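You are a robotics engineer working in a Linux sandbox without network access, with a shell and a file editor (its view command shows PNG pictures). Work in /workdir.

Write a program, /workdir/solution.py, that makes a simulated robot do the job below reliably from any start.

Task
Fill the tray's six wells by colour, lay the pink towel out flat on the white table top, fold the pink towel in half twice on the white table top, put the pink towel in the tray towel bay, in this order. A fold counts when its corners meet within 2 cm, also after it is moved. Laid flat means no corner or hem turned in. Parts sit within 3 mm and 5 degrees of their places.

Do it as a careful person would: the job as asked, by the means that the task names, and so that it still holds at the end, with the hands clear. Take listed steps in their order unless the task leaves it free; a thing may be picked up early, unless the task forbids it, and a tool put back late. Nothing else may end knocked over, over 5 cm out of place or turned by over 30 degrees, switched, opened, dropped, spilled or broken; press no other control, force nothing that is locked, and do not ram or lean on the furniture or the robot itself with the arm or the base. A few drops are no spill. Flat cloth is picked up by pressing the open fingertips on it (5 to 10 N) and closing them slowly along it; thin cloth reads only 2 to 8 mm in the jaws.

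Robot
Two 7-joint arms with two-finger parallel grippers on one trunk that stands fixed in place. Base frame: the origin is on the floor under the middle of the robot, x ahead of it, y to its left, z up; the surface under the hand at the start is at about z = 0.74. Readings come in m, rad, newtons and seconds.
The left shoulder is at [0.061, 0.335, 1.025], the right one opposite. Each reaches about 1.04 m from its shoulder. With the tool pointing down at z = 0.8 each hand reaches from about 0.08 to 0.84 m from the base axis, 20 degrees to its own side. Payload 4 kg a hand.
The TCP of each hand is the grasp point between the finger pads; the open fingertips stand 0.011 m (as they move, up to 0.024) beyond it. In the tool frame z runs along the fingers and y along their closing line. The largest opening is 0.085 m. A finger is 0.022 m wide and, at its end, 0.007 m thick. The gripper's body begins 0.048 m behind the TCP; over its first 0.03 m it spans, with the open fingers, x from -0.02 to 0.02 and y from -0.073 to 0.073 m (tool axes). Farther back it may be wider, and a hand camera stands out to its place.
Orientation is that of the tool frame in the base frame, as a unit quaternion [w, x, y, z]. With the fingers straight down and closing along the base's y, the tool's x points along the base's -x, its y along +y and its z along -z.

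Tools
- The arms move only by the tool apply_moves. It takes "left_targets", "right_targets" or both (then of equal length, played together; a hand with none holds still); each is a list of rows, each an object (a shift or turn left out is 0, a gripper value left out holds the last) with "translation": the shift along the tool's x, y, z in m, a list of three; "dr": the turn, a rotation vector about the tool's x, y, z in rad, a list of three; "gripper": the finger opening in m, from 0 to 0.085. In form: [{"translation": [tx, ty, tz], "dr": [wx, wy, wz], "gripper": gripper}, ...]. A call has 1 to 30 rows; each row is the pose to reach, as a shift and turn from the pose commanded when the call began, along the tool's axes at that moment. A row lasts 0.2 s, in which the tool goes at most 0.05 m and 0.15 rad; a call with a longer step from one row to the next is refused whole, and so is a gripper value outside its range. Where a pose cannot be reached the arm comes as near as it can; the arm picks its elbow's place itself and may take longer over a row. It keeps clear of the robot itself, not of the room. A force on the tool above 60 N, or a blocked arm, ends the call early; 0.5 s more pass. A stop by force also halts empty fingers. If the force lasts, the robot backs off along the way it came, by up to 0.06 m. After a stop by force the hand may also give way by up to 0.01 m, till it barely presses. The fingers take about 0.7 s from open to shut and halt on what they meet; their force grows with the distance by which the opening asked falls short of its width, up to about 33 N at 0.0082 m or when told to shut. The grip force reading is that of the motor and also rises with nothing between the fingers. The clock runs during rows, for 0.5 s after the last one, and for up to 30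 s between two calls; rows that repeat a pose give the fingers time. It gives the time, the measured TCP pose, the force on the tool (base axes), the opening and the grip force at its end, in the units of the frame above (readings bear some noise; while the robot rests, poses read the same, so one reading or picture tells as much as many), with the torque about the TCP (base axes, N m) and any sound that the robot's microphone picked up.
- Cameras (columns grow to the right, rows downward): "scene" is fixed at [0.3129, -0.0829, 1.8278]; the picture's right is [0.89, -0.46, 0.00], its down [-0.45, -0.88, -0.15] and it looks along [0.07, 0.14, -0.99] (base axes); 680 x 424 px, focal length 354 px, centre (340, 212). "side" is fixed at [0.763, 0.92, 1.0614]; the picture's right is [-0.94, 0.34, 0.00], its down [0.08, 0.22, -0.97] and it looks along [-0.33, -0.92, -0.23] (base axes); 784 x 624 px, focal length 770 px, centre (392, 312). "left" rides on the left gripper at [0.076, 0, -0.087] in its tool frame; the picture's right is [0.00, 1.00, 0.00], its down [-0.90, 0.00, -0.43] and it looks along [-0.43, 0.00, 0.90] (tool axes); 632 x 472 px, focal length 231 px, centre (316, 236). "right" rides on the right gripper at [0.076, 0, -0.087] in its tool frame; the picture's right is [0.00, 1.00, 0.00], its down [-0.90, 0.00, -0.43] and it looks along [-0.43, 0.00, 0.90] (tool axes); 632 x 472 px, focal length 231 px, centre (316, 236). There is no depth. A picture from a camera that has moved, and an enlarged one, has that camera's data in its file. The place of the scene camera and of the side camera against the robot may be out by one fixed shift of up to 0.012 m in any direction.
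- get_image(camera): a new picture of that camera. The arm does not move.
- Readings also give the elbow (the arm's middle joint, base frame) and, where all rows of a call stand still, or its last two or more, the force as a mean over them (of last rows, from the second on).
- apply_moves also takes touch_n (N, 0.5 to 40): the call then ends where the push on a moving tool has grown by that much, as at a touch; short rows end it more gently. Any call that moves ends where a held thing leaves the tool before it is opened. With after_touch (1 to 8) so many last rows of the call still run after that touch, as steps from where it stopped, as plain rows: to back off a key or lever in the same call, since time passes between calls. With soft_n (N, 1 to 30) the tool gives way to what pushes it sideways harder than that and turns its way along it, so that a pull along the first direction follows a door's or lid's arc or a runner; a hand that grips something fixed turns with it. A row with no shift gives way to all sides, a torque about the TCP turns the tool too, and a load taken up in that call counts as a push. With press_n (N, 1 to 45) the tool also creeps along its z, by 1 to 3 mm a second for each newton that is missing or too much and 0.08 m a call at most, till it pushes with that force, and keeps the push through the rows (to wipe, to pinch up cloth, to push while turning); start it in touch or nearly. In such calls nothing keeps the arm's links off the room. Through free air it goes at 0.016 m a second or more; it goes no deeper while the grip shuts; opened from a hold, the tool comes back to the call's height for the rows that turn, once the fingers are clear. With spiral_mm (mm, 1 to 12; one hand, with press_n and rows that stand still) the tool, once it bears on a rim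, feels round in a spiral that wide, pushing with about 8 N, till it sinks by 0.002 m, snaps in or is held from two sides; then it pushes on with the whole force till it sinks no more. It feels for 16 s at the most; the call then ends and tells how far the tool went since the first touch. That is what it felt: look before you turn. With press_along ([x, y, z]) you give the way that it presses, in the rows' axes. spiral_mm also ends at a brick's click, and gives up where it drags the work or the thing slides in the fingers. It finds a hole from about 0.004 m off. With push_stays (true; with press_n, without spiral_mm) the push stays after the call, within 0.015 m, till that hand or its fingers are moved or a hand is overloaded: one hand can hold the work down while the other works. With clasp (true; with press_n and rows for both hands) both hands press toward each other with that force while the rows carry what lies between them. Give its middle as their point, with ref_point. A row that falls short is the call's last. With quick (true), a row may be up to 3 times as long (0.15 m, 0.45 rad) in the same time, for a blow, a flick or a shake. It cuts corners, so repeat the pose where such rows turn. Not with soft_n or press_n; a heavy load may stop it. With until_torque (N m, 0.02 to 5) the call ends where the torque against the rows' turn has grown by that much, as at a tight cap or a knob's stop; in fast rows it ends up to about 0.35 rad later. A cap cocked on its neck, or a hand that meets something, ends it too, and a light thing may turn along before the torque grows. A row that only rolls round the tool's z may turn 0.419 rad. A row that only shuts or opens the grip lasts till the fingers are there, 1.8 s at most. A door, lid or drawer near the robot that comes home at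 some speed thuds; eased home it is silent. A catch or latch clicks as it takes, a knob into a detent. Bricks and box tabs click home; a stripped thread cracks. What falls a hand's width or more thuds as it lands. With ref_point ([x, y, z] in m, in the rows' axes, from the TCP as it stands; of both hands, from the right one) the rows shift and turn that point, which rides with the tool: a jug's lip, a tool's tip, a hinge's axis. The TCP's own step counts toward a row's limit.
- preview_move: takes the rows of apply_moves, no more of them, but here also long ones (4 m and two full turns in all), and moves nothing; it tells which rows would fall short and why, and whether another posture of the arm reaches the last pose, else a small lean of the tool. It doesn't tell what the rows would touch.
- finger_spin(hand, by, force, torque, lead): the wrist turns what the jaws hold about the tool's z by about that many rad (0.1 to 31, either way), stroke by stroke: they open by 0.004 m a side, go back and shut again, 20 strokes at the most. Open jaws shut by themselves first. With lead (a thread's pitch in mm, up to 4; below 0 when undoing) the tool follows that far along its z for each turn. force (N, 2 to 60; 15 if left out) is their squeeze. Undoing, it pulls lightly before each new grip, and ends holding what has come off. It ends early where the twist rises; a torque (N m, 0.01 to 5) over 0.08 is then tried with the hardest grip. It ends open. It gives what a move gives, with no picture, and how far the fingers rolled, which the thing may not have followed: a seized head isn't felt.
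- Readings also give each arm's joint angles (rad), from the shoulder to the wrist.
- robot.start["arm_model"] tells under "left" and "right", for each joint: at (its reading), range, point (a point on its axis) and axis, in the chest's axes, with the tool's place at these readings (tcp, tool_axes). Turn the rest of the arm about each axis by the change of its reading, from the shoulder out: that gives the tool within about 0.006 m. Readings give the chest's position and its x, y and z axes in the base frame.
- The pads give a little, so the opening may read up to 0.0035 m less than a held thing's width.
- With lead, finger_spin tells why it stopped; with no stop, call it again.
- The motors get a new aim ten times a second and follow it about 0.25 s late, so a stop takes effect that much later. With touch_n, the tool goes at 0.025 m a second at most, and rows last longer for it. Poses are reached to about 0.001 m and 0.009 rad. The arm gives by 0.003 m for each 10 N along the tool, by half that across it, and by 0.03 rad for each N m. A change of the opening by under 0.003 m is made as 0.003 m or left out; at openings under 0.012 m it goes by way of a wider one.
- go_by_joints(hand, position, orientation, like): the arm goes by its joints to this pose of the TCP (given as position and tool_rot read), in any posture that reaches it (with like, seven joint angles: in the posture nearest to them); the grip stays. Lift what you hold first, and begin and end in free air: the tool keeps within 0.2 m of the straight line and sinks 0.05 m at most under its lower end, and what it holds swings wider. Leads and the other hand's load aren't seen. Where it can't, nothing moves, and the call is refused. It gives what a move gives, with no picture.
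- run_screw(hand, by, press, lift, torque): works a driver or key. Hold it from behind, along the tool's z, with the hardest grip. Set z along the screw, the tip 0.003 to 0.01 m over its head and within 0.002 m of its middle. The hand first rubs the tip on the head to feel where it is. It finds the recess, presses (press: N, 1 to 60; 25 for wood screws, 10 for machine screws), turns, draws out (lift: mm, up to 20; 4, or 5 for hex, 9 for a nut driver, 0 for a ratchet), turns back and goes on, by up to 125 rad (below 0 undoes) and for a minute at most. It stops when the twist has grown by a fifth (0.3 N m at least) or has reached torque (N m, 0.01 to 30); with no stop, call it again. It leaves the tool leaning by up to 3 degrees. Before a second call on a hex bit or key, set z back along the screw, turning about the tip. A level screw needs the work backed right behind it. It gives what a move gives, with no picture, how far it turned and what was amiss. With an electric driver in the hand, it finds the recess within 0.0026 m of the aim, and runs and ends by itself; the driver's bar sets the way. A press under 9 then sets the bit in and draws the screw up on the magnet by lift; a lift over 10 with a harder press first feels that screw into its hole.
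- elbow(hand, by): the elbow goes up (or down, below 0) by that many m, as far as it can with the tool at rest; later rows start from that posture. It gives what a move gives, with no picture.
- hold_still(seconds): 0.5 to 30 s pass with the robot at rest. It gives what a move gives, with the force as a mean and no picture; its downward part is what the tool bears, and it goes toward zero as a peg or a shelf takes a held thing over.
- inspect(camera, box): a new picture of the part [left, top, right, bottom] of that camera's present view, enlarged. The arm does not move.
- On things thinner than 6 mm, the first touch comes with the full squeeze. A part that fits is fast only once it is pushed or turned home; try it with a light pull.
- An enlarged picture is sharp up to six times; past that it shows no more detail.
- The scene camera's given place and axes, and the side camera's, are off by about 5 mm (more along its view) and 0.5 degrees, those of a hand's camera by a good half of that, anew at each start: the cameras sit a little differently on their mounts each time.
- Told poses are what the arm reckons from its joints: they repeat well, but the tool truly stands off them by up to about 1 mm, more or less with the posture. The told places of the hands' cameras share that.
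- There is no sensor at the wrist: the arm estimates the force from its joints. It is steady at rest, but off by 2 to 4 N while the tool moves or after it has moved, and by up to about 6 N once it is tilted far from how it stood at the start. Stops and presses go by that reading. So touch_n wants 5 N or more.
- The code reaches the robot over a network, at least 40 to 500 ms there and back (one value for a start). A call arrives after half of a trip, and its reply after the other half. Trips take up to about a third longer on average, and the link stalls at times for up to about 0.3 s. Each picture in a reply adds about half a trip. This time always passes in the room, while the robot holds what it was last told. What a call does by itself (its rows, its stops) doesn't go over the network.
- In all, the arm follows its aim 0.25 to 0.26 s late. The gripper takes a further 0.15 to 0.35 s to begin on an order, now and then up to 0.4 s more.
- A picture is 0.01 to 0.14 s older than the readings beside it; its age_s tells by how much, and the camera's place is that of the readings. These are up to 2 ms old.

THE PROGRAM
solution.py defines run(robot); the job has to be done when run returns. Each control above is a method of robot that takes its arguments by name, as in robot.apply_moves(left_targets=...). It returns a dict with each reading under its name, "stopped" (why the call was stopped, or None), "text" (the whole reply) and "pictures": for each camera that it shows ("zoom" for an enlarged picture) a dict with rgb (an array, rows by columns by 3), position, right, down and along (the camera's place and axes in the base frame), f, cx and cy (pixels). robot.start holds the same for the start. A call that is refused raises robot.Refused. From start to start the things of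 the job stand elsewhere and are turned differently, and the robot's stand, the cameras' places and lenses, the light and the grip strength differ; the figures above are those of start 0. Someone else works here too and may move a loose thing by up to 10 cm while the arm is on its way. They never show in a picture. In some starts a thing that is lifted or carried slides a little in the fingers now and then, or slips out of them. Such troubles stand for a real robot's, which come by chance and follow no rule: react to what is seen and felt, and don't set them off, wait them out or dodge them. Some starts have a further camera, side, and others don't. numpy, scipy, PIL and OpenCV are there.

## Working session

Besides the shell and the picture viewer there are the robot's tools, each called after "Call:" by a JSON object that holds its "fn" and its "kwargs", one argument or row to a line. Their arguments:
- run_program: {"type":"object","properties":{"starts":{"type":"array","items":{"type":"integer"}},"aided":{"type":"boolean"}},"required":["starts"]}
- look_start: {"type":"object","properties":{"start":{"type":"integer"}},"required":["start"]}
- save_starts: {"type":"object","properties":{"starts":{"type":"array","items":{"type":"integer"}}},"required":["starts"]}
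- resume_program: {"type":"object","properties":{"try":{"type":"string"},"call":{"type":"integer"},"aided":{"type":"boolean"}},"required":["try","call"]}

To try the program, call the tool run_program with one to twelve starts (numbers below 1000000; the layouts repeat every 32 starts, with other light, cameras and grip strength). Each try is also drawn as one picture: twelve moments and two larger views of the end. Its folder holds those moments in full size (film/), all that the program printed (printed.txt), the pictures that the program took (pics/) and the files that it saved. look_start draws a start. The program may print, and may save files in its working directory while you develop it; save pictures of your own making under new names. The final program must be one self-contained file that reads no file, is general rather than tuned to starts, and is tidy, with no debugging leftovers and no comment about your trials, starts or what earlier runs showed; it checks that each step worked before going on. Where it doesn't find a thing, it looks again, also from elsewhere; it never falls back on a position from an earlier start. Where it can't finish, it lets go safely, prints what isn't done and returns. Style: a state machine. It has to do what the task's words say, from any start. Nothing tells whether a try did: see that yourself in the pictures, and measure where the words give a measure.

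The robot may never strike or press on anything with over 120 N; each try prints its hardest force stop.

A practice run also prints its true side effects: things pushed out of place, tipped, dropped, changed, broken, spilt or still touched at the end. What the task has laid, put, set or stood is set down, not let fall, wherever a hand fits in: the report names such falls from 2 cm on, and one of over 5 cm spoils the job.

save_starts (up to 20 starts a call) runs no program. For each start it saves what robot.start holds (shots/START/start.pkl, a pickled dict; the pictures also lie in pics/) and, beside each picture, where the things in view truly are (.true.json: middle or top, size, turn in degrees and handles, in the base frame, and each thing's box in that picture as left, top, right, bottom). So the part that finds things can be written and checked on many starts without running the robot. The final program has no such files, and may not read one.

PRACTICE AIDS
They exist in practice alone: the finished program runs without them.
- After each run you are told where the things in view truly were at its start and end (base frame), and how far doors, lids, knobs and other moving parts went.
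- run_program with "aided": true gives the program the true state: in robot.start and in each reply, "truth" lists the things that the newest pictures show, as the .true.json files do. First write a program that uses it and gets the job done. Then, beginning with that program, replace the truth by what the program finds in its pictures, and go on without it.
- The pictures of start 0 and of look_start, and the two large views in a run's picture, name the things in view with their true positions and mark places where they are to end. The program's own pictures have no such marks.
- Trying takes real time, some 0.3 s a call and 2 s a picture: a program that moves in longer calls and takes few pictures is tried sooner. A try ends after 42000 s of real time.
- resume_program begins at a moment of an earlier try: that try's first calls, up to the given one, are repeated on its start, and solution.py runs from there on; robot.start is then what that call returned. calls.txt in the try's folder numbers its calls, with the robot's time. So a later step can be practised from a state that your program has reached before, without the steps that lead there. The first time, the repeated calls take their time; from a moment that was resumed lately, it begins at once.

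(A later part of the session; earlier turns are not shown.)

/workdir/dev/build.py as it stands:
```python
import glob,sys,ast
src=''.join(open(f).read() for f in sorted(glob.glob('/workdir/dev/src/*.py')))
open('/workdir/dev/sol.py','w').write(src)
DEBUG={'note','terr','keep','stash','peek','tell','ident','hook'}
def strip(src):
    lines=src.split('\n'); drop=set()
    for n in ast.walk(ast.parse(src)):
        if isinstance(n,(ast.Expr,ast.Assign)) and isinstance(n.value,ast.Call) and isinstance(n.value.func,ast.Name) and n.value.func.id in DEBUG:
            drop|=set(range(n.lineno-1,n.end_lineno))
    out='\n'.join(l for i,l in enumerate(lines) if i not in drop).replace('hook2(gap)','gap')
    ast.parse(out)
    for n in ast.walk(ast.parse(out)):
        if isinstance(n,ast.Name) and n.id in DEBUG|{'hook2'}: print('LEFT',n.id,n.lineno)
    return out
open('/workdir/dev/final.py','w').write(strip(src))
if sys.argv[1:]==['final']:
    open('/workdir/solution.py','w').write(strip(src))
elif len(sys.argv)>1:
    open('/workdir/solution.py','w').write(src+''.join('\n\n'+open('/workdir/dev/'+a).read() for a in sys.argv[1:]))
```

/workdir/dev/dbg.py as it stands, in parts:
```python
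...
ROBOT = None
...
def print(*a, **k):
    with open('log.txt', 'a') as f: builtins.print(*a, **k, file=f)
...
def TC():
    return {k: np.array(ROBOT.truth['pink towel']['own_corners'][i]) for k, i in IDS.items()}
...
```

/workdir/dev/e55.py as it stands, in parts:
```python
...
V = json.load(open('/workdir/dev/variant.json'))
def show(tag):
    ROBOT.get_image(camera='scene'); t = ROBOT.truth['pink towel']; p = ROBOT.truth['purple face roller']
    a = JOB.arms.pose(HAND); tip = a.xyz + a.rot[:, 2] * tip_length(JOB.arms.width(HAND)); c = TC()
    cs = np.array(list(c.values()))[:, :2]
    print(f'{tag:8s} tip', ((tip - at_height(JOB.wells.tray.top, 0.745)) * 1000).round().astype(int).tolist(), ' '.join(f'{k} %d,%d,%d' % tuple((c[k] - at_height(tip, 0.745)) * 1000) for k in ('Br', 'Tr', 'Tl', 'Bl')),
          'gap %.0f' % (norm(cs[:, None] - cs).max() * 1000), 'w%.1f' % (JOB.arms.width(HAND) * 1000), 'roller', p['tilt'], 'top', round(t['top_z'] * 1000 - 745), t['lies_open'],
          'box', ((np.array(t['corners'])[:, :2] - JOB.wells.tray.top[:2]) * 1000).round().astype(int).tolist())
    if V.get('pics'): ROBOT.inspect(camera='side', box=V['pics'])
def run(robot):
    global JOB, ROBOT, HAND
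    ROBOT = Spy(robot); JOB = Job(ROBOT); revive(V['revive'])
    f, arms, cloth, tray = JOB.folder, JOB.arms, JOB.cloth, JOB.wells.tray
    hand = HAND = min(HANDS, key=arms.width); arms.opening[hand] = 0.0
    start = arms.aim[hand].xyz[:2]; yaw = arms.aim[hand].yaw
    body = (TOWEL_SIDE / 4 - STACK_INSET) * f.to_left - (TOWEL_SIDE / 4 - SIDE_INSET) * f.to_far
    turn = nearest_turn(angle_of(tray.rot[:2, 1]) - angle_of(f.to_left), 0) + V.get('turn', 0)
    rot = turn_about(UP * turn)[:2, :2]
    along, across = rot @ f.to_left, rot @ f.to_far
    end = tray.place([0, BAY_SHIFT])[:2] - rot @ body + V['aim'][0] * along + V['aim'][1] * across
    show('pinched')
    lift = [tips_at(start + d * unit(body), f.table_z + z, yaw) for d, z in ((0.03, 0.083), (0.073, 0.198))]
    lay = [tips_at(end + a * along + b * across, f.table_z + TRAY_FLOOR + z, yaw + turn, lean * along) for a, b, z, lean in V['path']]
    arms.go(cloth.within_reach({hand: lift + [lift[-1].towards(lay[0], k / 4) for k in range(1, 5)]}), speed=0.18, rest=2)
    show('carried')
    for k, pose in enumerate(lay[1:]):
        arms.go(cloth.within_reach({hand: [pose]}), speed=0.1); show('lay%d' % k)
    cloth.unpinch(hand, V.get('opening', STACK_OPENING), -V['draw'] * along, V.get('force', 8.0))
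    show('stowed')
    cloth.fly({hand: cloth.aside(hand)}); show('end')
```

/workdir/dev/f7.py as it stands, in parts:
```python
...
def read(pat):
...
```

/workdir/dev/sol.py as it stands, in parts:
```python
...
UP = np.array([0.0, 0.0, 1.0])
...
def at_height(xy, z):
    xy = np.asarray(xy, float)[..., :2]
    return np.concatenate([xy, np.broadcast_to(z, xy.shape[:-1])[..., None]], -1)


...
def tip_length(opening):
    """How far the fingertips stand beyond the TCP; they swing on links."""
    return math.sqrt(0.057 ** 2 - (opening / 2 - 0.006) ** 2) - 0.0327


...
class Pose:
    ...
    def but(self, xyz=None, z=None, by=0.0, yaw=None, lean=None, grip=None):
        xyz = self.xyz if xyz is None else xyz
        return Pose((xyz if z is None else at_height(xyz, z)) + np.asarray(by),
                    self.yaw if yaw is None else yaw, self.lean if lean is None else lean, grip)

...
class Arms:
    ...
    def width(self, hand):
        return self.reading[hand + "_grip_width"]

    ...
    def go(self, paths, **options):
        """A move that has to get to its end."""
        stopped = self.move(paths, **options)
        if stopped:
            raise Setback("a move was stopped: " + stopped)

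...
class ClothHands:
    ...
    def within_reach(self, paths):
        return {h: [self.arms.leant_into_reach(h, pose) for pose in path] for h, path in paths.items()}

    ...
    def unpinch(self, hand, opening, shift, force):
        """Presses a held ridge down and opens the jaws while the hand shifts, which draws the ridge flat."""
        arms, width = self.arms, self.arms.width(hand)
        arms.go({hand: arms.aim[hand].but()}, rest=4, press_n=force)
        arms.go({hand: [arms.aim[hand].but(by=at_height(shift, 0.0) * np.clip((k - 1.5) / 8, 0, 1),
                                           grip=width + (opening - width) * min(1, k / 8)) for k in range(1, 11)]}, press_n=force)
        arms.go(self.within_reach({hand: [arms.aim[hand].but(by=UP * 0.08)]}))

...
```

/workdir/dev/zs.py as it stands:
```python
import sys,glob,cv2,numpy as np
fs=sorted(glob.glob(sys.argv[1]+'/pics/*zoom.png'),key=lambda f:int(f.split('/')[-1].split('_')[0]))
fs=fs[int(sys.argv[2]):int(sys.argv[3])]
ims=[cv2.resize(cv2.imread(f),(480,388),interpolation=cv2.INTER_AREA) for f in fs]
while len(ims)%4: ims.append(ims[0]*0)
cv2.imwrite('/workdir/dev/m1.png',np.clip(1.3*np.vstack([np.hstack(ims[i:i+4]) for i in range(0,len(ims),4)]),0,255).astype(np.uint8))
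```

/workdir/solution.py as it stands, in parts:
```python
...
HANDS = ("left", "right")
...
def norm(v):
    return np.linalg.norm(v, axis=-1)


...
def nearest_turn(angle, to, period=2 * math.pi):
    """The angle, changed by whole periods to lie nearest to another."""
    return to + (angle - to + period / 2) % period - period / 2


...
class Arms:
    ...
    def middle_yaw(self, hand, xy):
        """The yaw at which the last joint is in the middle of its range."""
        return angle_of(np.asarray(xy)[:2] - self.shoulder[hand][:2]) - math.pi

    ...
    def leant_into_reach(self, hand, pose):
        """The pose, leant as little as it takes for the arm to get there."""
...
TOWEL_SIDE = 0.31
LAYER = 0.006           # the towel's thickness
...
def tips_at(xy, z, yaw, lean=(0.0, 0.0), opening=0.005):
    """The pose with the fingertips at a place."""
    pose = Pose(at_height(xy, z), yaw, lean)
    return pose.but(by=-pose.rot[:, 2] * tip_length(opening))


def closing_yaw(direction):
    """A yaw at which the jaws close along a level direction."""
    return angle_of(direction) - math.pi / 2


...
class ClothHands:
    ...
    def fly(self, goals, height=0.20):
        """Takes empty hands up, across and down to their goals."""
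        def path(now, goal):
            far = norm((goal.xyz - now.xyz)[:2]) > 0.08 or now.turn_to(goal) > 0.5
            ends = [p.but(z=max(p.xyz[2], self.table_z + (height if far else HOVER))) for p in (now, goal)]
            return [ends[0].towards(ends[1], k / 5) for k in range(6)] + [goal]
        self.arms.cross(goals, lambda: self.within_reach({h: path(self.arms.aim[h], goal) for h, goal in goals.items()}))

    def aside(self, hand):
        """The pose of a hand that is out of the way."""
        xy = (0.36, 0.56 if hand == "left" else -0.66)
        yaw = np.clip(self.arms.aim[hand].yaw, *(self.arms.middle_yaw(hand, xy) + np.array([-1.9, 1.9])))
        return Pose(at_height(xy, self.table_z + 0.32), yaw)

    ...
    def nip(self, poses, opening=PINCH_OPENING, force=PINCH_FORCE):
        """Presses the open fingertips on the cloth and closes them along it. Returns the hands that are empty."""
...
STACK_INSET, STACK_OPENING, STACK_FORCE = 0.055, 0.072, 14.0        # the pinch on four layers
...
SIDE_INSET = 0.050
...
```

View /workdir/dev/m1.png

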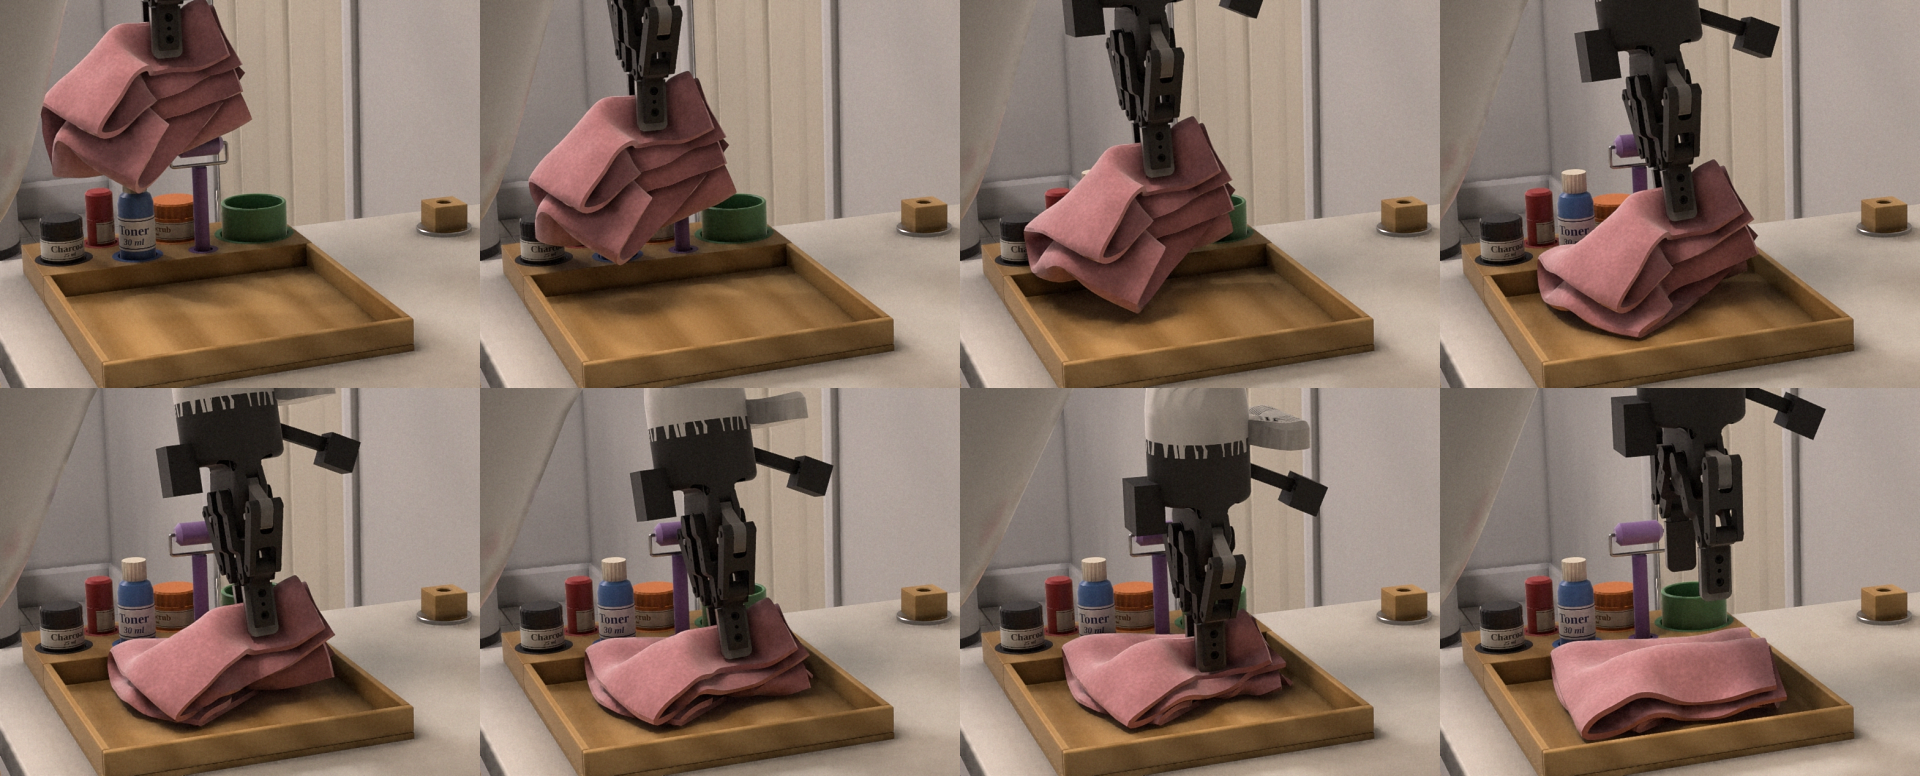

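```bash
cd /workdir/dev; python3 - <<'EOF'
s=open('e55.py').read()
s=s.replace('''    hand = HAND = min(HANDS, key=arms.width); arms.opening[hand] = 0.0
    start = arms.aim[hand].xyz[:2]; yaw = arms.aim[hand].yaw
    body = (TOWEL_SIDE / 4 - STACK_INSET) * f.to_left - (TOWEL_SIDE / 4 - SIDE_INSET) * f.to_far
''','''    ROBOT.get_image(camera='scene'); corner = np.array(list(TC().values()))[:, :2].mean(0)
    start = corner + V['inset'] * f.to_left - V['side'] * f.to_far
    body = corner + TOWEL_SIDE / 4 * (f.to_left - f.to_far) - start
''').replace('''    show('pinched')
''','''    hand = HAND = min(HANDS, key=lambda h: max(norm(xy - arms.shoulder[h][:2]) for xy in (start, end + 0.05 * along)))
    other = HANDS[hand == "left"]
    yaw = nearest_turn(closing_yaw(f.to_left), arms.middle_yaw(hand, (start + end) / 2), math.pi)
    cloth.fly({other: cloth.aside(other)})
    W = V.get('W', STACK_OPENING)
    cloth.nip({hand: arms.leant_into_reach(hand, tips_at(start, f.table_z + 4 * LAYER, yaw, opening=W))}, W, V.get('F', STACK_FORCE))
    show('pinched')
''').replace("    cloth.fly({hand: cloth.aside(hand)}); show('end')\n","")
open('e55.py','w').write(s)
EOF
cat > variant.json <<'EOF'
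{"revive": "/workdir/runs/078_start70/k16_corner.pkl", "inset": 0.055, "side": 0.076, "aim": [0.018, 0.0], "draw": 0.040, "pics": [140, 200, 400, 410],
 "path": [[0.06, 0, 0.192, 0.0], [0.06, 0, 0.12, 0.0], [0.05, 0, 0.096, -0.15], [0.022, 0, 0.068, -0.3], [0.010, 0, 0.052, -0.3], [0.018, 0, 0.030, -0.3], [0.028, 0.0, 0.018, 0.0]]}
EOF
python3 build.py dbg.py e55.py; cd ..; python3 -c "import solution; print('ok')"; python3 dev/undef.py solution.py | grep -v "unused local"
```

```text
ok
unused globals ['USE_TRUTH', '_g', 'run', 'time', 'under_look']
unused methods []
unread attrs set()
```

Call:
{"fn": "resume_program", "kwargs": {
  "try": "078_start70",
  "call": 313,
  "aided": true
}}

```text
start 70: the program ran to its end; ended at 606 s after 34 calls; force stops 0; side effects: none; picture: runs/080_start70/film.png
truly, at the start (base frame, m): green mask cup middle [0.497, 0.355, 0.763], turned -88.0 degrees; orange scrub pot middle [0.496, 0.273, 0.765], turned -115.0 degrees; blue toner flask middle [0.565, 0.095, 0.783], turned -26.0 degrees; black charcoal tub middle [0.632, -0.067, 0.766], turned 56.0 degrees; red balm stick middle [0.593, 0.023, 0.771], turned 32.0 degrees; purple face roller middle [0.766, 0.399, 0.796], turned -25.0 degrees; pink towel middle [0.757, 0.215, 0.758], its own corners [[0.773, 0.225, 0.743], [0.871, 0.178, 0.744], [0.646, 0.14, 0.743], [0.733, 0.34, 0.744]], 37% lying open; white table top top [0.558, -0.256, 0.74], turned 90.0 degrees; tray towel bay top [0.34, 0.225, 0.745], turned 90.0 degrees; facial tray middle [0.34, 0.269, 0.752], turned -90.0 degrees; roller holder middle [0.598, 0.394, 0.753], turned -90.0 degrees
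truly, at the end (base frame, m): green mask cup middle [0.415, 0.374, 0.768], turned -88.0 degrees; orange scrub pot middle [0.353, 0.393, 0.77], turned -69.0 degrees; blue toner flask middle [0.311, 0.351, 0.788], turned -26.0 degrees; black charcoal tub middle [0.255, 0.367, 0.771], turned 9.0 degrees; red balm stick middle [0.292, 0.4, 0.776], turned 92.0 degrees; purple face roller middle [0.361, 0.345, 0.801], turned 0.0 degrees; pink towel middle [0.345, 0.223, 0.765], its own corners [[0.423, 0.165, 0.753], [0.415, 0.152, 0.749], [0.421, 0.21, 0.748], [0.421, 0.167, 0.761]], 22% lying open; white table top top [0.558, -0.256, 0.74], turned 90.0 degrees; tray towel bay top [0.34, 0.225, 0.745], turned 90.0 degrees; facial tray middle [0.34, 0.269, 0.752], turned -90.0 degrees; roller holder middle [0.598, 0.394, 0.753], turned -90.0 degrees
```

```bash
cd /workdir/runs; cat > ../dev/lastv.sh <<'EOF'
cd /workdir/runs; d=$(ls -d [0-9]*_start* | sort | tail -1); grep -v "^\[" $d/log.txt | cut -c1-${1:-200}; python3 ../dev/zs.py $d -8 99999
EOF
bash ../dev/lastv.sh
```

```text
pinched  tip [189, -432, 7] Br 71,-46,-1 Tr 62,-58,7 Tl 68,-50,9 Bl 60,-49,16 gap 15 w20.4 roller 0 top 39 0.2 box [[108, -356], [116, -490], [251, -490], [251, -349]]
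carried  tip [0, 9, 188] Br 66,-17,134 Tr 60,-43,148 Tl 67,-47,176 Bl 63,-43,189 gap 30 w18.8 roller 0 top 218 0.13 box [[-81, 46], [-61, -42], [68, -38], [72, 46]]
lay0     tip [2, 12, 119] Br 67,-20,67 Tr 59,-44,81 Tl 67,-48,108 Bl 62,-44,123 gap 28 w18.8 roller 0 top 151 0.13 box [[-79, 48], [-60, -39], [70, -36], [75, 47]]
lay1     tip [2, 4, 96] Br 68,-22,45 Tr 62,-46,62 Tl 67,-47,90 Bl 63,-42,102 gap 25 w17.6 roller 0 top 128 0.12 box [[-78, 38], [-61, -45], [69, -44], [75, 36]]
lay2     tip [2, -24, 67] Br 69,-24,18 Tr 64,-48,37 Tl 69,-46,67 Bl 64,-41,79 gap 25 w17.2 roller 0 top 101 0.13 box [[-62, -71], [72, -70], [78, 12], [-76, 19]]
lay3     tip [3, -38, 51] Br 68,-26,4 Tr 61,-51,25 Tl 68,-46,53 Bl 63,-40,65 gap 26 w17.2 roller 0 top 87 0.16 box [[-62, -84], [71, -84], [78, 15], [-76, 18]]
lay4     tip [2, -29, 31] Br 71,-35,3 Tr 62,-58,23 Tl 70,-46,40 Bl 63,-40,48 gap 25 w17.2 roller 0 top 68 0.16 box [[-60, -80], [64, -87], [76, 22], [-76, 25]]
lay5     tip [3, -20, 24] Br 67,-43,3 Tr 57,-62,24 Tl 65,-48,38 Bl 58,-44,44 gap 21 w15.6 roller 0 top 61 0.17 box [[-68, -64], [61, -82], [74, 31], [-78, 29]]
stowed   tip [2, -59, 95] Br 74,2,3 Tr 68,-55,4 Tl 76,-42,8 Bl 74,-40,16 gap 58 w72.4 roller 0 top 51 0.22 box [[-79, 16], [-72, -108], [71, -115], [73, 25]]
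```

View /workdir/dev/m1.png

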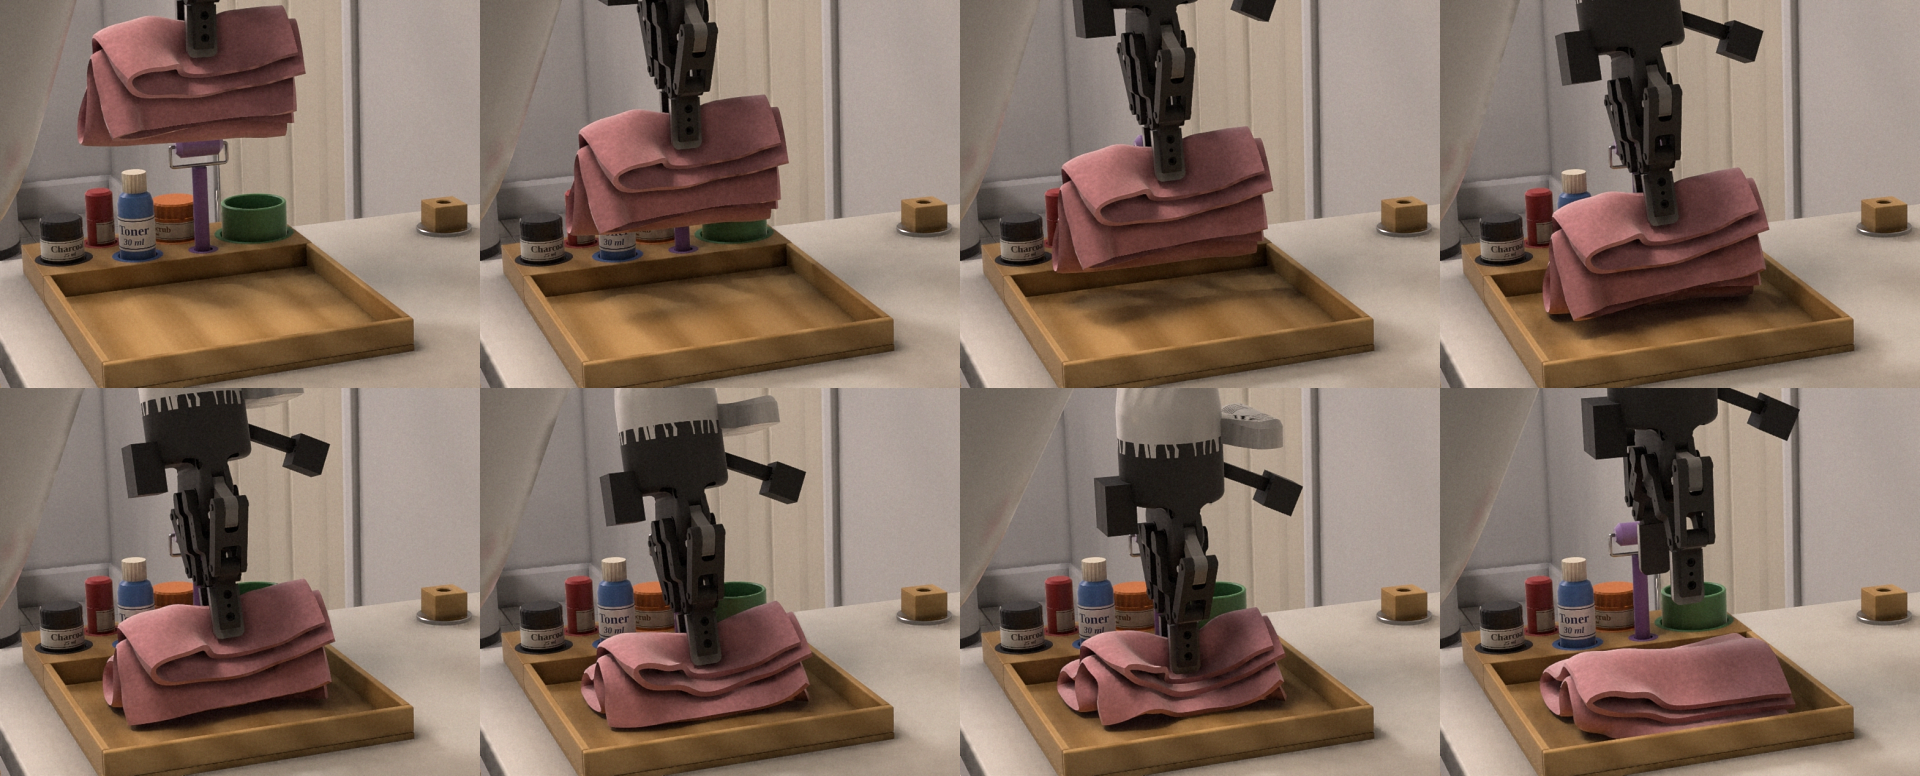

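```bash
cd /workdir/dev; cat > variant.json <<'EOF'
{"revive": "/workdir/runs/078_start70/k16_corner.pkl", "inset": 0.055, "side": 0.076, "aim": [0.0, 0.0], "draw": -0.034, "opening": 0.085, "pics": [140, 200, 400, 410],
 "path": [[0.045, 0, 0.192, 0.0], [0.045, 0, 0.11, 0.0], [0.04, 0, 0.085, -0.15], [0.0, 0, 0.064, -0.3], [-0.024, 0, 0.050, -0.3], [-0.018, 0, 0.030, -0.3], [-0.010, 0.0, 0.018, 0.0]]}
EOF
```

```text
(no output)
```

Call:
{"fn": "resume_program", "kwargs": {
  "try": "078_start70",
  "call": 313,
  "aided": true
}}

```text
start 70: the program ran to its end; ended at 605 s after 34 calls; force stops 0; side effects: none; picture: runs/081_start70/film.png
truly, at the start (base frame, m): green mask cup middle [0.497, 0.355, 0.763], turned -88.0 degrees; orange scrub pot middle [0.496, 0.273, 0.765], turned -115.0 degrees; blue toner flask middle [0.565, 0.095, 0.783], turned -26.0 degrees; black charcoal tub middle [0.632, -0.067, 0.766], turned 56.0 degrees; red balm stick middle [0.593, 0.023, 0.771], turned 32.0 degrees; purple face roller middle [0.766, 0.399, 0.796], turned -25.0 degrees; pink towel middle [0.757, 0.215, 0.758], its own corners [[0.773, 0.225, 0.743], [0.871, 0.178, 0.744], [0.646, 0.14, 0.743], [0.733, 0.34, 0.744]], 37% lying open; white table top top [0.558, -0.256, 0.74], turned 90.0 degrees; tray towel bay top [0.34, 0.225, 0.745], turned 90.0 degrees; facial tray middle [0.34, 0.269, 0.752], turned -90.0 degrees; roller holder middle [0.598, 0.394, 0.753], turned -90.0 degrees
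truly, at the end (base frame, m): green mask cup middle [0.415, 0.374, 0.768], turned -88.0 degrees; orange scrub pot middle [0.353, 0.393, 0.77], turned -69.0 degrees; blue toner flask middle [0.311, 0.351, 0.788], turned -26.0 degrees; black charcoal tub middle [0.255, 0.367, 0.771], turned 9.0 degrees; red balm stick middle [0.292, 0.4, 0.776], turned 92.0 degrees; purple face roller middle [0.361, 0.345, 0.801], turned 0.0 degrees; pink towel middle [0.345, 0.203, 0.767], its own corners [[0.424, 0.155, 0.769], [0.419, 0.146, 0.759], [0.423, 0.161, 0.759], [0.421, 0.156, 0.776]], 20% lying open; white table top top [0.558, -0.256, 0.74], turned 90.0 degrees; tray towel bay top [0.34, 0.225, 0.745], turned 90.0 degrees; facial tray middle [0.34, 0.269, 0.752], turned -90.0 degrees; roller holder middle [0.598, 0.394, 0.753], turned -90.0 degrees
```

```bash
bash /workdir/dev/lastv.sh
```

```text
pinched  tip [189, -432, 7] Br 73,-37,0 Tr 65,-51,5 Tl 71,-44,8 Bl 63,-44,17 gap 16 w22.4 roller 0 top 44 0.2 box [[108, -356], [119, -492], [254, -483], [254, -351]]
carried  tip [0, -22, 184] Br 76,-24,160 Tr 66,-37,153 Tl 67,-46,178 Bl 62,-46,193 gap 26 w18.0 roller 0 top 218 0.12 box [[-78, 17], [-59, -71], [67, -68], [75, 4]]
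lay0     tip [2, -21, 110] Br 75,-24,85 Tr 66,-37,78 Tl 67,-46,103 Bl 61,-46,120 gap 26 w18.0 roller 0 top 144 0.12 box [[-76, 19], [-58, -71], [69, -68], [76, 5]]
lay1     tip [1, -26, 85] Br 75,-26,63 Tr 67,-38,58 Tl 66,-47,85 Bl 62,-43,100 gap 23 w18.0 roller 0 top 120 0.11 box [[-77, 9], [-58, -75], [68, -73], [74, -2]]
lay2     tip [2, -66, 65] Br 76,-27,44 Tr 69,-41,41 Tl 68,-44,71 Bl 64,-39,83 gap 19 w17.6 roller 0 top 101 0.14 box [[-76, -15], [-60, -113], [70, -110], [77, -26]]
lay3     tip [2, -90, 50] Br 76,-27,27 Tr 68,-43,27 Tl 67,-46,59 Bl 64,-40,70 gap 21 w17.6 roller 0 top 87 0.16 box [[-77, -29], [-61, -138], [69, -136], [74, -29]]
lay4     tip [2, -84, 31] Br 71,-39,22 Tr 63,-51,21 Tl 66,-46,43 Bl 63,-39,53 gap 14 w17.6 roller 0 top 69 0.17 box [[-76, -23], [-60, -136], [65, -135], [76, -24]]
lay5     tip [2, -76, 24] Br 68,-44,23 Tr 60,-56,22 Tl 67,-47,35 Bl 61,-43,43 gap 14 w17.2 roller 0 top 62 0.17 box [[-55, -132], [62, -132], [76, -22], [-75, -16]]
stowed   tip [1, -42, 102] Br 77,-64,14 Tr 73,-79,14 Tl 78,-70,24 Bl 75,-69,31 gap 16 w85.2 roller 0 top 54 0.2 box [[-80, -8], [-68, -125], [75, -121], [75, -1]]
```

View /workdir/dev/m1.png

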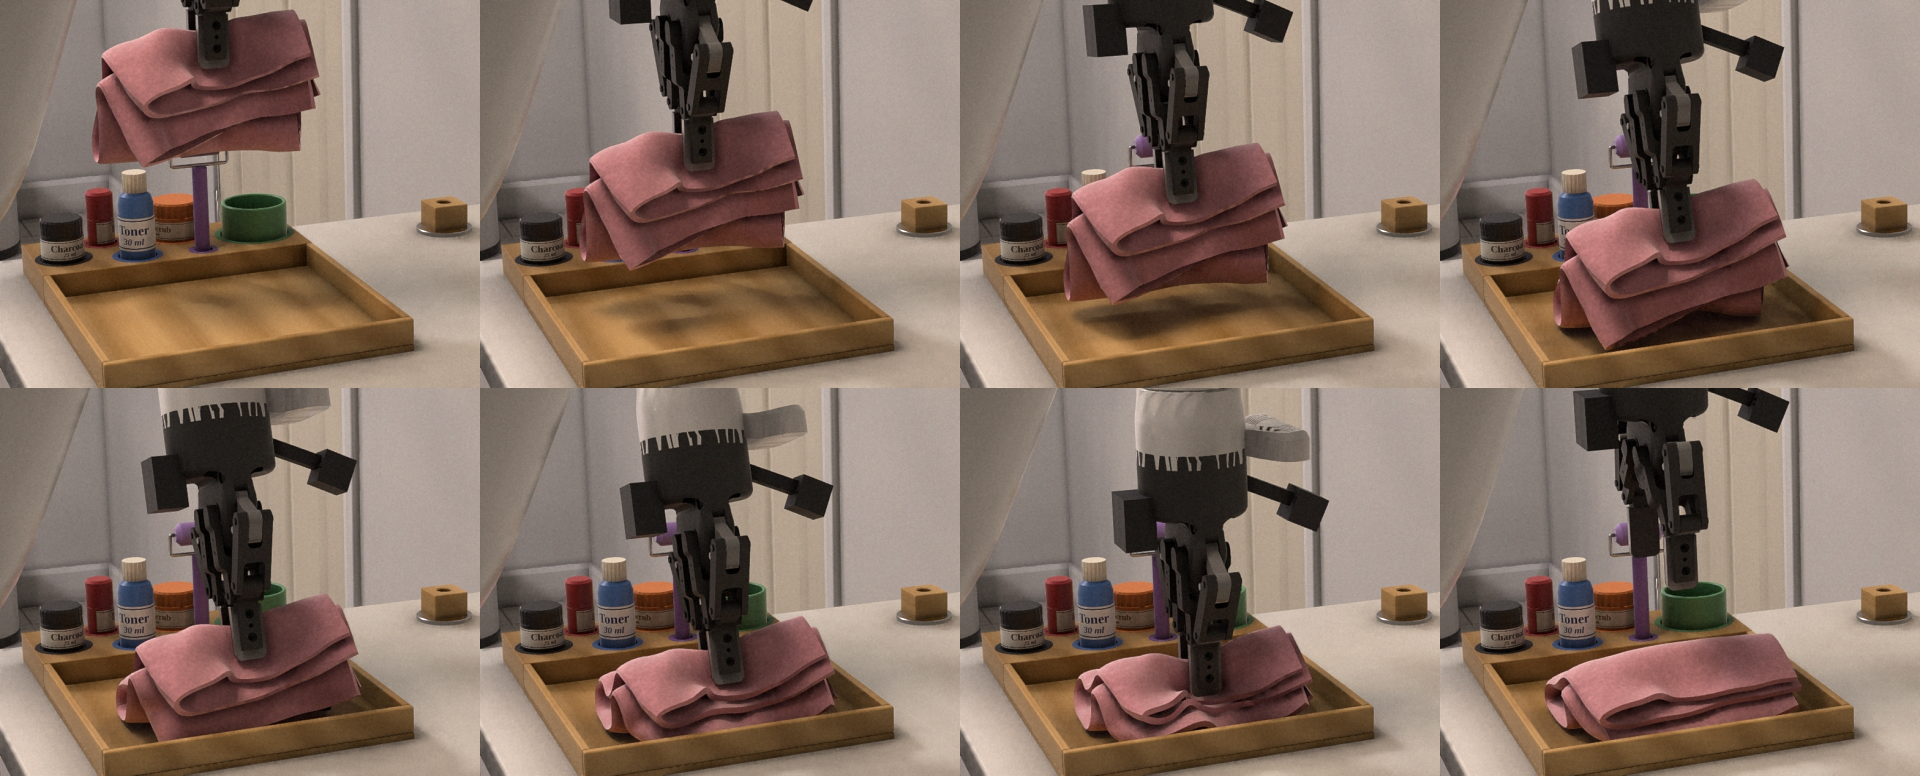

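```bash
cd /workdir/dev; python3 - <<'EOF'
s=open('e55.py').read()
s=s.replace('''    cloth.unpinch(hand, V.get('opening', STACK_OPENING), -V['draw'] * along, V.get('force', 8.0))
''','''    force, opening, width = V.get('force', 8.0), V.get('opening', STACK_OPENING), arms.width(hand)
    arms.go({hand: arms.aim[hand].but()}, rest=4, press_n=force)
    n = V.get('parts', 1)
    for part in range(n):
        w0, w1 = (width + (opening - width) * k / n for k in (part, part + 1)); rows = V.get('rows', 16)
        def row(k):
            late = np.clip((k - 1.5) / rows, 0, 1)
            return arms.aim[hand].but(by=at_height(-V['draw'] / n * along * late, tip_length(w0 + (w1 - w0) * late) - tip_length(w0)), grip=w0 + (w1 - w0) * min(1, k / rows))
        arms.go({hand: [row(k) for k in range(1, rows + 3)]}, press_n=force)
        print('force', arms.reading[hand + '_force']); show('open%d' % part)
    arms.go(cloth.within_reach({hand: [arms.aim[hand].but(by=UP * 0.08)]}))
''').replace("show('lay%d' % k)","k in V.get('shown', [5]) and show('lay%d' % k)")
open('e55.py','w').write(s)
EOF
cat > variant.json <<'EOF'
{"revive": "/workdir/runs/078_start70/k16_corner.pkl", "inset": 0.055, "side": 0.076, "aim": [0.0, 0.0], "draw": -0.034, "opening": 0.085, "pics": [140, 200, 400, 410], "parts": 4, "rows": 4, "force": 10,
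 "path": [[0.045, 0, 0.192, 0.0], [0.045, 0, 0.11, 0.0], [0.04, 0, 0.075, -0.15], [0.0, 0, 0.056, -0.3], [-0.024, 0, 0.046, -0.3], [-0.018, 0, 0.030, -0.3], [-0.012, 0.0, 0.018, 0.0]]}
EOF
python3 build.py dbg.py e55.py; cd ..; python3 -c "import solution; print('ok')"
```

```text
ok
```

Call:
{"fn": "resume_program", "kwargs": {
  "try": "078_start70",
  "call": 313,
  "aided": true
}}

```text
start 70: the program ran to its end; ended at 610 s after 35 calls; force stops 0; side effects: none; picture: runs/082_start70/film.png
truly, at the start (base frame, m): green mask cup middle [0.497, 0.355, 0.763], turned -88.0 degrees; orange scrub pot middle [0.496, 0.273, 0.765], turned -115.0 degrees; blue toner flask middle [0.565, 0.095, 0.783], turned -26.0 degrees; black charcoal tub middle [0.632, -0.067, 0.766], turned 56.0 degrees; red balm stick middle [0.593, 0.023, 0.771], turned 32.0 degrees; purple face roller middle [0.766, 0.399, 0.796], turned -25.0 degrees; pink towel middle [0.757, 0.215, 0.758], its own corners [[0.773, 0.225, 0.743], [0.871, 0.178, 0.744], [0.646, 0.14, 0.743], [0.733, 0.34, 0.744]], 37% lying open; white table top top [0.558, -0.256, 0.74], turned 90.0 degrees; tray towel bay top [0.34, 0.225, 0.745], turned 90.0 degrees; facial tray middle [0.34, 0.269, 0.752], turned -90.0 degrees; roller holder middle [0.598, 0.394, 0.753], turned -90.0 degrees
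truly, at the end (base frame, m): green mask cup middle [0.415, 0.374, 0.768], turned -88.0 degrees; orange scrub pot middle [0.353, 0.393, 0.77], turned -69.0 degrees; blue toner flask middle [0.311, 0.351, 0.788], turned -26.0 degrees; black charcoal tub middle [0.255, 0.367, 0.771], turned 9.0 degrees; red balm stick middle [0.292, 0.4, 0.776], turned 92.0 degrees; purple face roller middle [0.361, 0.345, 0.801], turned 0.0 degrees; pink towel middle [0.346, 0.207, 0.767], its own corners [[0.422, 0.149, 0.768], [0.409, 0.135, 0.755], [0.42, 0.185, 0.748], [0.419, 0.15, 0.775]], 20% lying open; white table top top [0.558, -0.256, 0.74], turned 90.0 degrees; tray towel bay top [0.34, 0.225, 0.745], turned 90.0 degrees; facial tray middle [0.34, 0.269, 0.752], turned -90.0 degrees; roller holder middle [0.598, 0.394, 0.753], turned -90.0 degrees
```

```bash
bash /workdir/dev/lastv.sh
```

```text
pinched  tip [189, -432, 7] Br 72,-47,-1 Tr 62,-57,7 Tl 70,-48,9 Bl 61,-48,17 gap 14 w21.2 roller 0 top 42 0.2 box [[107, -357], [117, -491], [261, -479], [251, -349]]
carried  tip [1, -21, 184] Br 70,-24,136 Tr 61,-45,149 Tl 66,-50,178 Bl 61,-47,190 gap 26 w18.0 roller 0 top 216 0.12 box [[-61, -69], [67, -71], [76, 13], [-78, 17]]
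lay5     tip [3, -78, 25] Br 77,-12,3 Tr 62,-53,12 Tl 59,-52,41 Bl 53,-48,47 gap 44 w16.4 roller 0 top 62 0.17 box [[-78, -22], [-50, -135], [66, -132], [74, -14]]
force [1.9, -3.2, 8.1]
open0    tip [4, -71, 20] Br 77,-19,3 Tr 58,-61,19 Tl 60,-53,48 Bl 55,-48,54 gap 46 w34.4 roller 0 top 62 0.17 box [[-79, -22], [-48, -138], [62, -132], [75, -13]]
force [1.5, -3.2, 9.4]
open1    tip [3, -62, 16] Br 75,-27,3 Tr 62,-66,13 Tl 61,-61,43 Bl 56,-58,48 gap 41 w51.6 roller 0 top 59 0.18 box [[-81, -19], [-44, -138], [66, -128], [75, -7]]
force [1.1, -2.4, 8.1]
open2    tip [4, -53, 12] Br 74,-32,3 Tr 61,-73,16 Tl 69,-60,35 Bl 64,-59,40 gap 43 w70.4 roller 0 top 55 0.19 box [[-80, -12], [-45, -131], [65, -126], [74, 4]]
force [0.8, -4.3, 10.2]
open3    tip [3, -45, 10] Br 74,-39,3 Tr 61,-78,18 Tl 71,-64,34 Bl 65,-62,39 gap 41 w86.8 roller 0 top 52 0.19 box [[-80, -6], [-48, -125], [64, -123], [73, 9]]
stowed   tip [2, -44, 83] Br 73,-37,3 Tr 62,-87,10 Tl 75,-73,23 Bl 72,-72,30 gap 51 w85.2 roller 0 top 54 0.2 box [[-83, -7], [-61, -129], [65, -132], [74, 3]]
```

View /workdir/dev/m1.png

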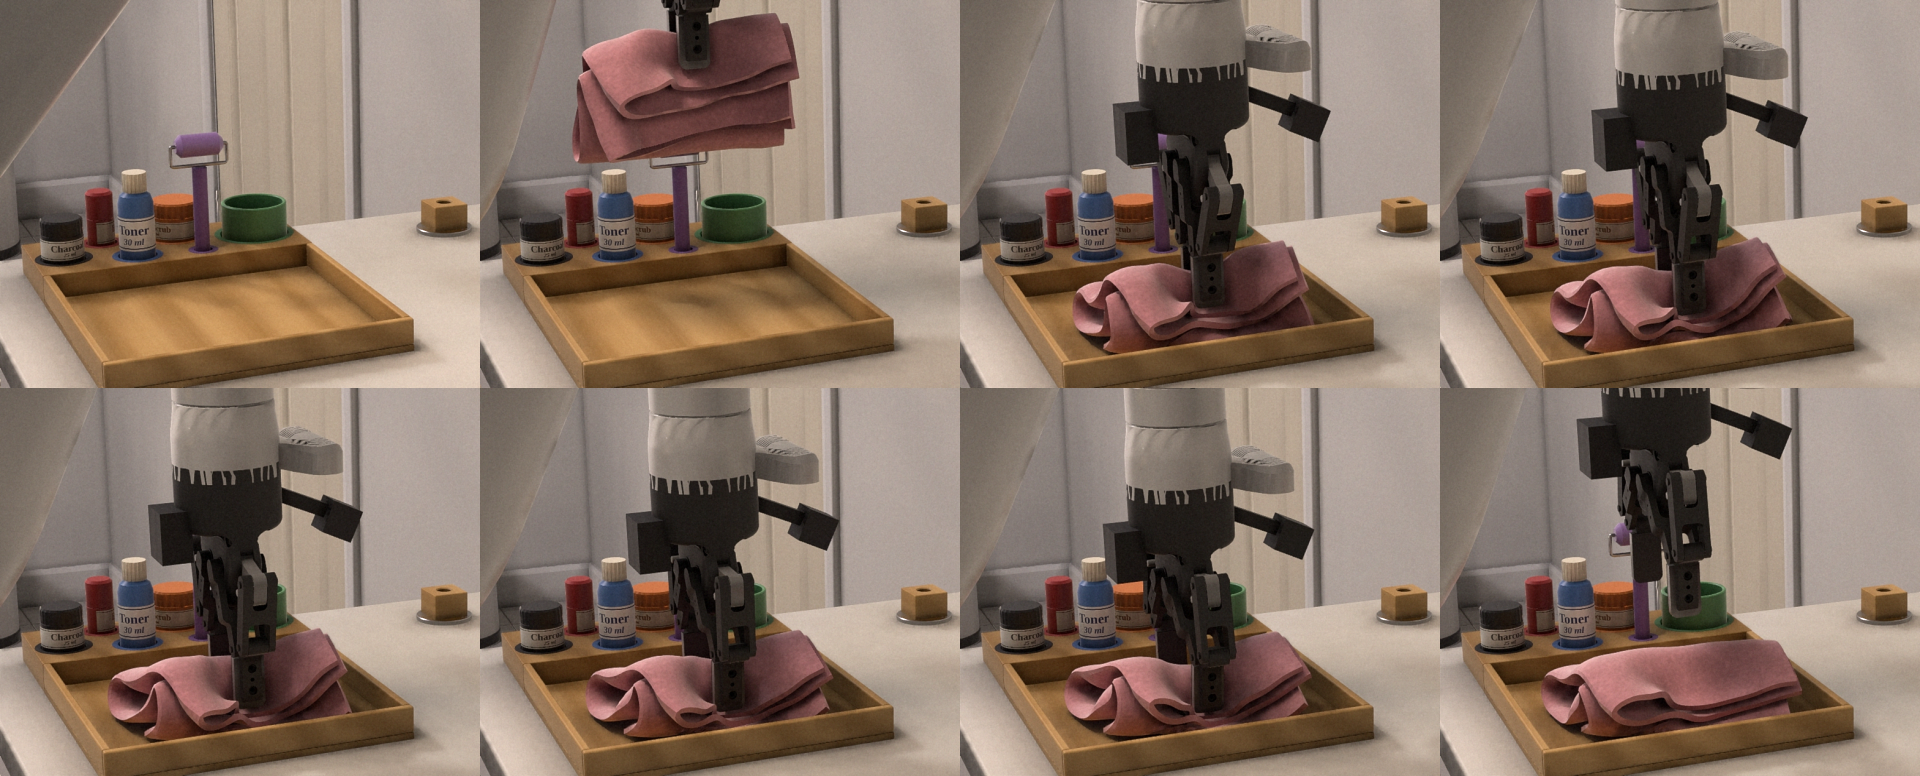

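```bash
cd /workdir/dev; sed -i 's/    other = HANDS\[hand == "left"\]/    hand = HAND = V.get("hand", hand); other = HANDS[hand == "left"]/' e55.py; sed -i "s/'w%.1f' % (JOB.arms.width(HAND) \* 1000),/'w%.1f' % (JOB.arms.width(HAND) * 1000), a.lean.round(2),/" e55.py; cat > variant.json <<'EOF'
{"revive": "/workdir/runs/078_start70/k16_corner.pkl", "hand": "left", "inset": 0.055, "side": 0.068, "aim": [0.0, 0.0], "draw": -0.034, "opening": 0.085, "pics": [140, 200, 400, 410], "parts": 1, "rows": 12, "force": 10, "shown": [2,3,4,6],
 "path": [[0.05, 0, 0.192, 0.0], [0.05, 0, 0.11, -0.2], [0.04, 0, 0.08, -0.45], [0.005, 0, 0.064, -0.6], [-0.030, 0, 0.052, -0.6], [-0.028, 0, 0.034, -0.55], [-0.020, 0, 0.022, -0.3], [-0.016, 0.0, 0.016, 0.0]]}
EOF
python3 build.py dbg.py e55.py; cd ..; python3 -c "import solution; print('ok')"
```

```text
ok
```

Call:
{"fn": "resume_program", "kwargs": {
  "try": "078_start70",
  "call": 313,
  "aided": true
}}

```text
start 70: the program ran to its end; ended at 604 s after 33 calls; force stops 0; side effects: none; picture: runs/083_start70/film.png
truly, at the start (base frame, m): green mask cup middle [0.497, 0.355, 0.763], turned -88.0 degrees; orange scrub pot middle [0.496, 0.273, 0.765], turned -115.0 degrees; blue toner flask middle [0.565, 0.095, 0.783], turned -26.0 degrees; black charcoal tub middle [0.632, -0.067, 0.766], turned 56.0 degrees; red balm stick middle [0.593, 0.023, 0.771], turned 32.0 degrees; purple face roller middle [0.766, 0.399, 0.796], turned -25.0 degrees; pink towel middle [0.757, 0.215, 0.758], its own corners [[0.773, 0.225, 0.743], [0.871, 0.178, 0.744], [0.646, 0.14, 0.743], [0.733, 0.34, 0.744]], 37% lying open; white table top top [0.558, -0.256, 0.74], turned 90.0 degrees; tray towel bay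 top [0.34, 0.225, 0.745], turned 90.0 degrees; facial tray middle [0.34, 0.269, 0.752], turned -90.0 degrees; roller holder middle [0.598, 0.394, 0.753], turned -90.0 degrees
truly, at the end (base frame, m): green mask cup middle [0.415, 0.374, 0.768], turned -88.0 degrees; orange scrub pot middle [0.353, 0.393, 0.77], turned -69.0 degrees; blue toner flask middle [0.311, 0.351, 0.788], turned -26.0 degrees; black charcoal tub middle [0.255, 0.367, 0.771], turned 9.0 degrees; red balm stick middle [0.292, 0.4, 0.776], turned 92.0 degrees; purple face roller middle [0.361, 0.345, 0.801], turned 0.0 degrees; pink towel middle [0.349, 0.223, 0.76], its own corners [[0.422, 0.145, 0.752], [0.404, 0.129, 0.751], [0.428, 0.236, 0.748], [0.418, 0.157, 0.758]], 24% lying open; white table top top [0.558, -0.256, 0.74], turned 90.0 degrees; tray towel bay top [0.34, 0.225, 0.745], turned 90.0 degrees; facial tray middle [0.34, 0.269, 0.752], turned -90.0 degrees; roller holder middle [0.598, 0.394, 0.753], turned -90.0 degrees; folded grey t-shirt middle [0.412, -0.79, 0.769], turned -89.0 degrees; folded grey t-shirt middle [0.429, -0.785, 0.749], turned -91.0 degrees
```

```bash
bash /workdir/dev/lastv.sh
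```

```text
pinched  tip [197, -438, 6] Br 69,-36,2 Tr 59,-51,6 Tl 64,-42,11 Bl 54,-42,18 gap 18 w18.4 [ 0.03 -0.02] roller 0 top 47 0.21 box [[113, -355], [114, -494], [256, -489], [257, -360]]
carried  tip [9, -15, 187] Br 67,-22,151 Tr 60,-35,153 Tl 63,-41,177 Bl 56,-40,185 gap 21 w17.2 [0.   0.01] roller 0 top 220 0.12 box [[-60, -64], [73, -56], [82, 13], [-69, 30]]
lay2     tip [10, -62, 64] Br 71,-14,22 Tr 65,-38,41 Tl 67,-32,72 Bl 60,-28,78 gap 25 w15.2 [ 0.02 -0.6 ] roller 0 top 96 0.15 box [[-60, -105], [75, -100], [84, -16], [-67, 5]]
lay3     tip [10, -97, 51] Br 73,-1,11 Tr 65,-37,26 Tl 66,-33,60 Bl 59,-29,67 gap 37 w15.2 [ 0.02 -0.61] roller 0 top 84 0.17 box [[-60, -140], [75, -134], [86, -41], [-64, -18]]
lay4     tip [10, -94, 34] Br 74,-1,4 Tr 61,-47,17 Tl 64,-36,47 Bl 57,-32,53 gap 48 w15.2 [ 0.01 -0.56] roller 0 top 68 0.18 box [[-59, -144], [71, -141], [86, -36], [-66, -16]]
lay6     tip [12, -85, 19] Br 74,13,3 Tr 57,-46,4 Tl 64,-35,20 Bl 56,-35,26 gap 62 w12.4 [ 0.02 -0.02] roller 0 top 57 0.19 box [[-70, -8], [-50, -141], [69, -131], [83, -15]]
force [0.5, -4.0, 9.9]
open0    tip [11, -51, 11] Br 73,17,3 Tr 48,-88,7 Tl 65,-72,8 Bl 61,-62,15 gap 109 w85.6 [ 0.02 -0.02] roller 0 top 36 0.24 box [[-77, 15], [-58, -125], [77, -123], [79, 29]]
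stowed   tip [10, -49, 86] Br 74,17,3 Tr 50,-89,6 Tl 68,-73,7 Bl 64,-61,13 gap 110 w84.8 [ 0.04 -0.01] roller 0 top 37 0.24 box [[-78, 17], [-66, -120], [78, -122], [78, 31]]
```

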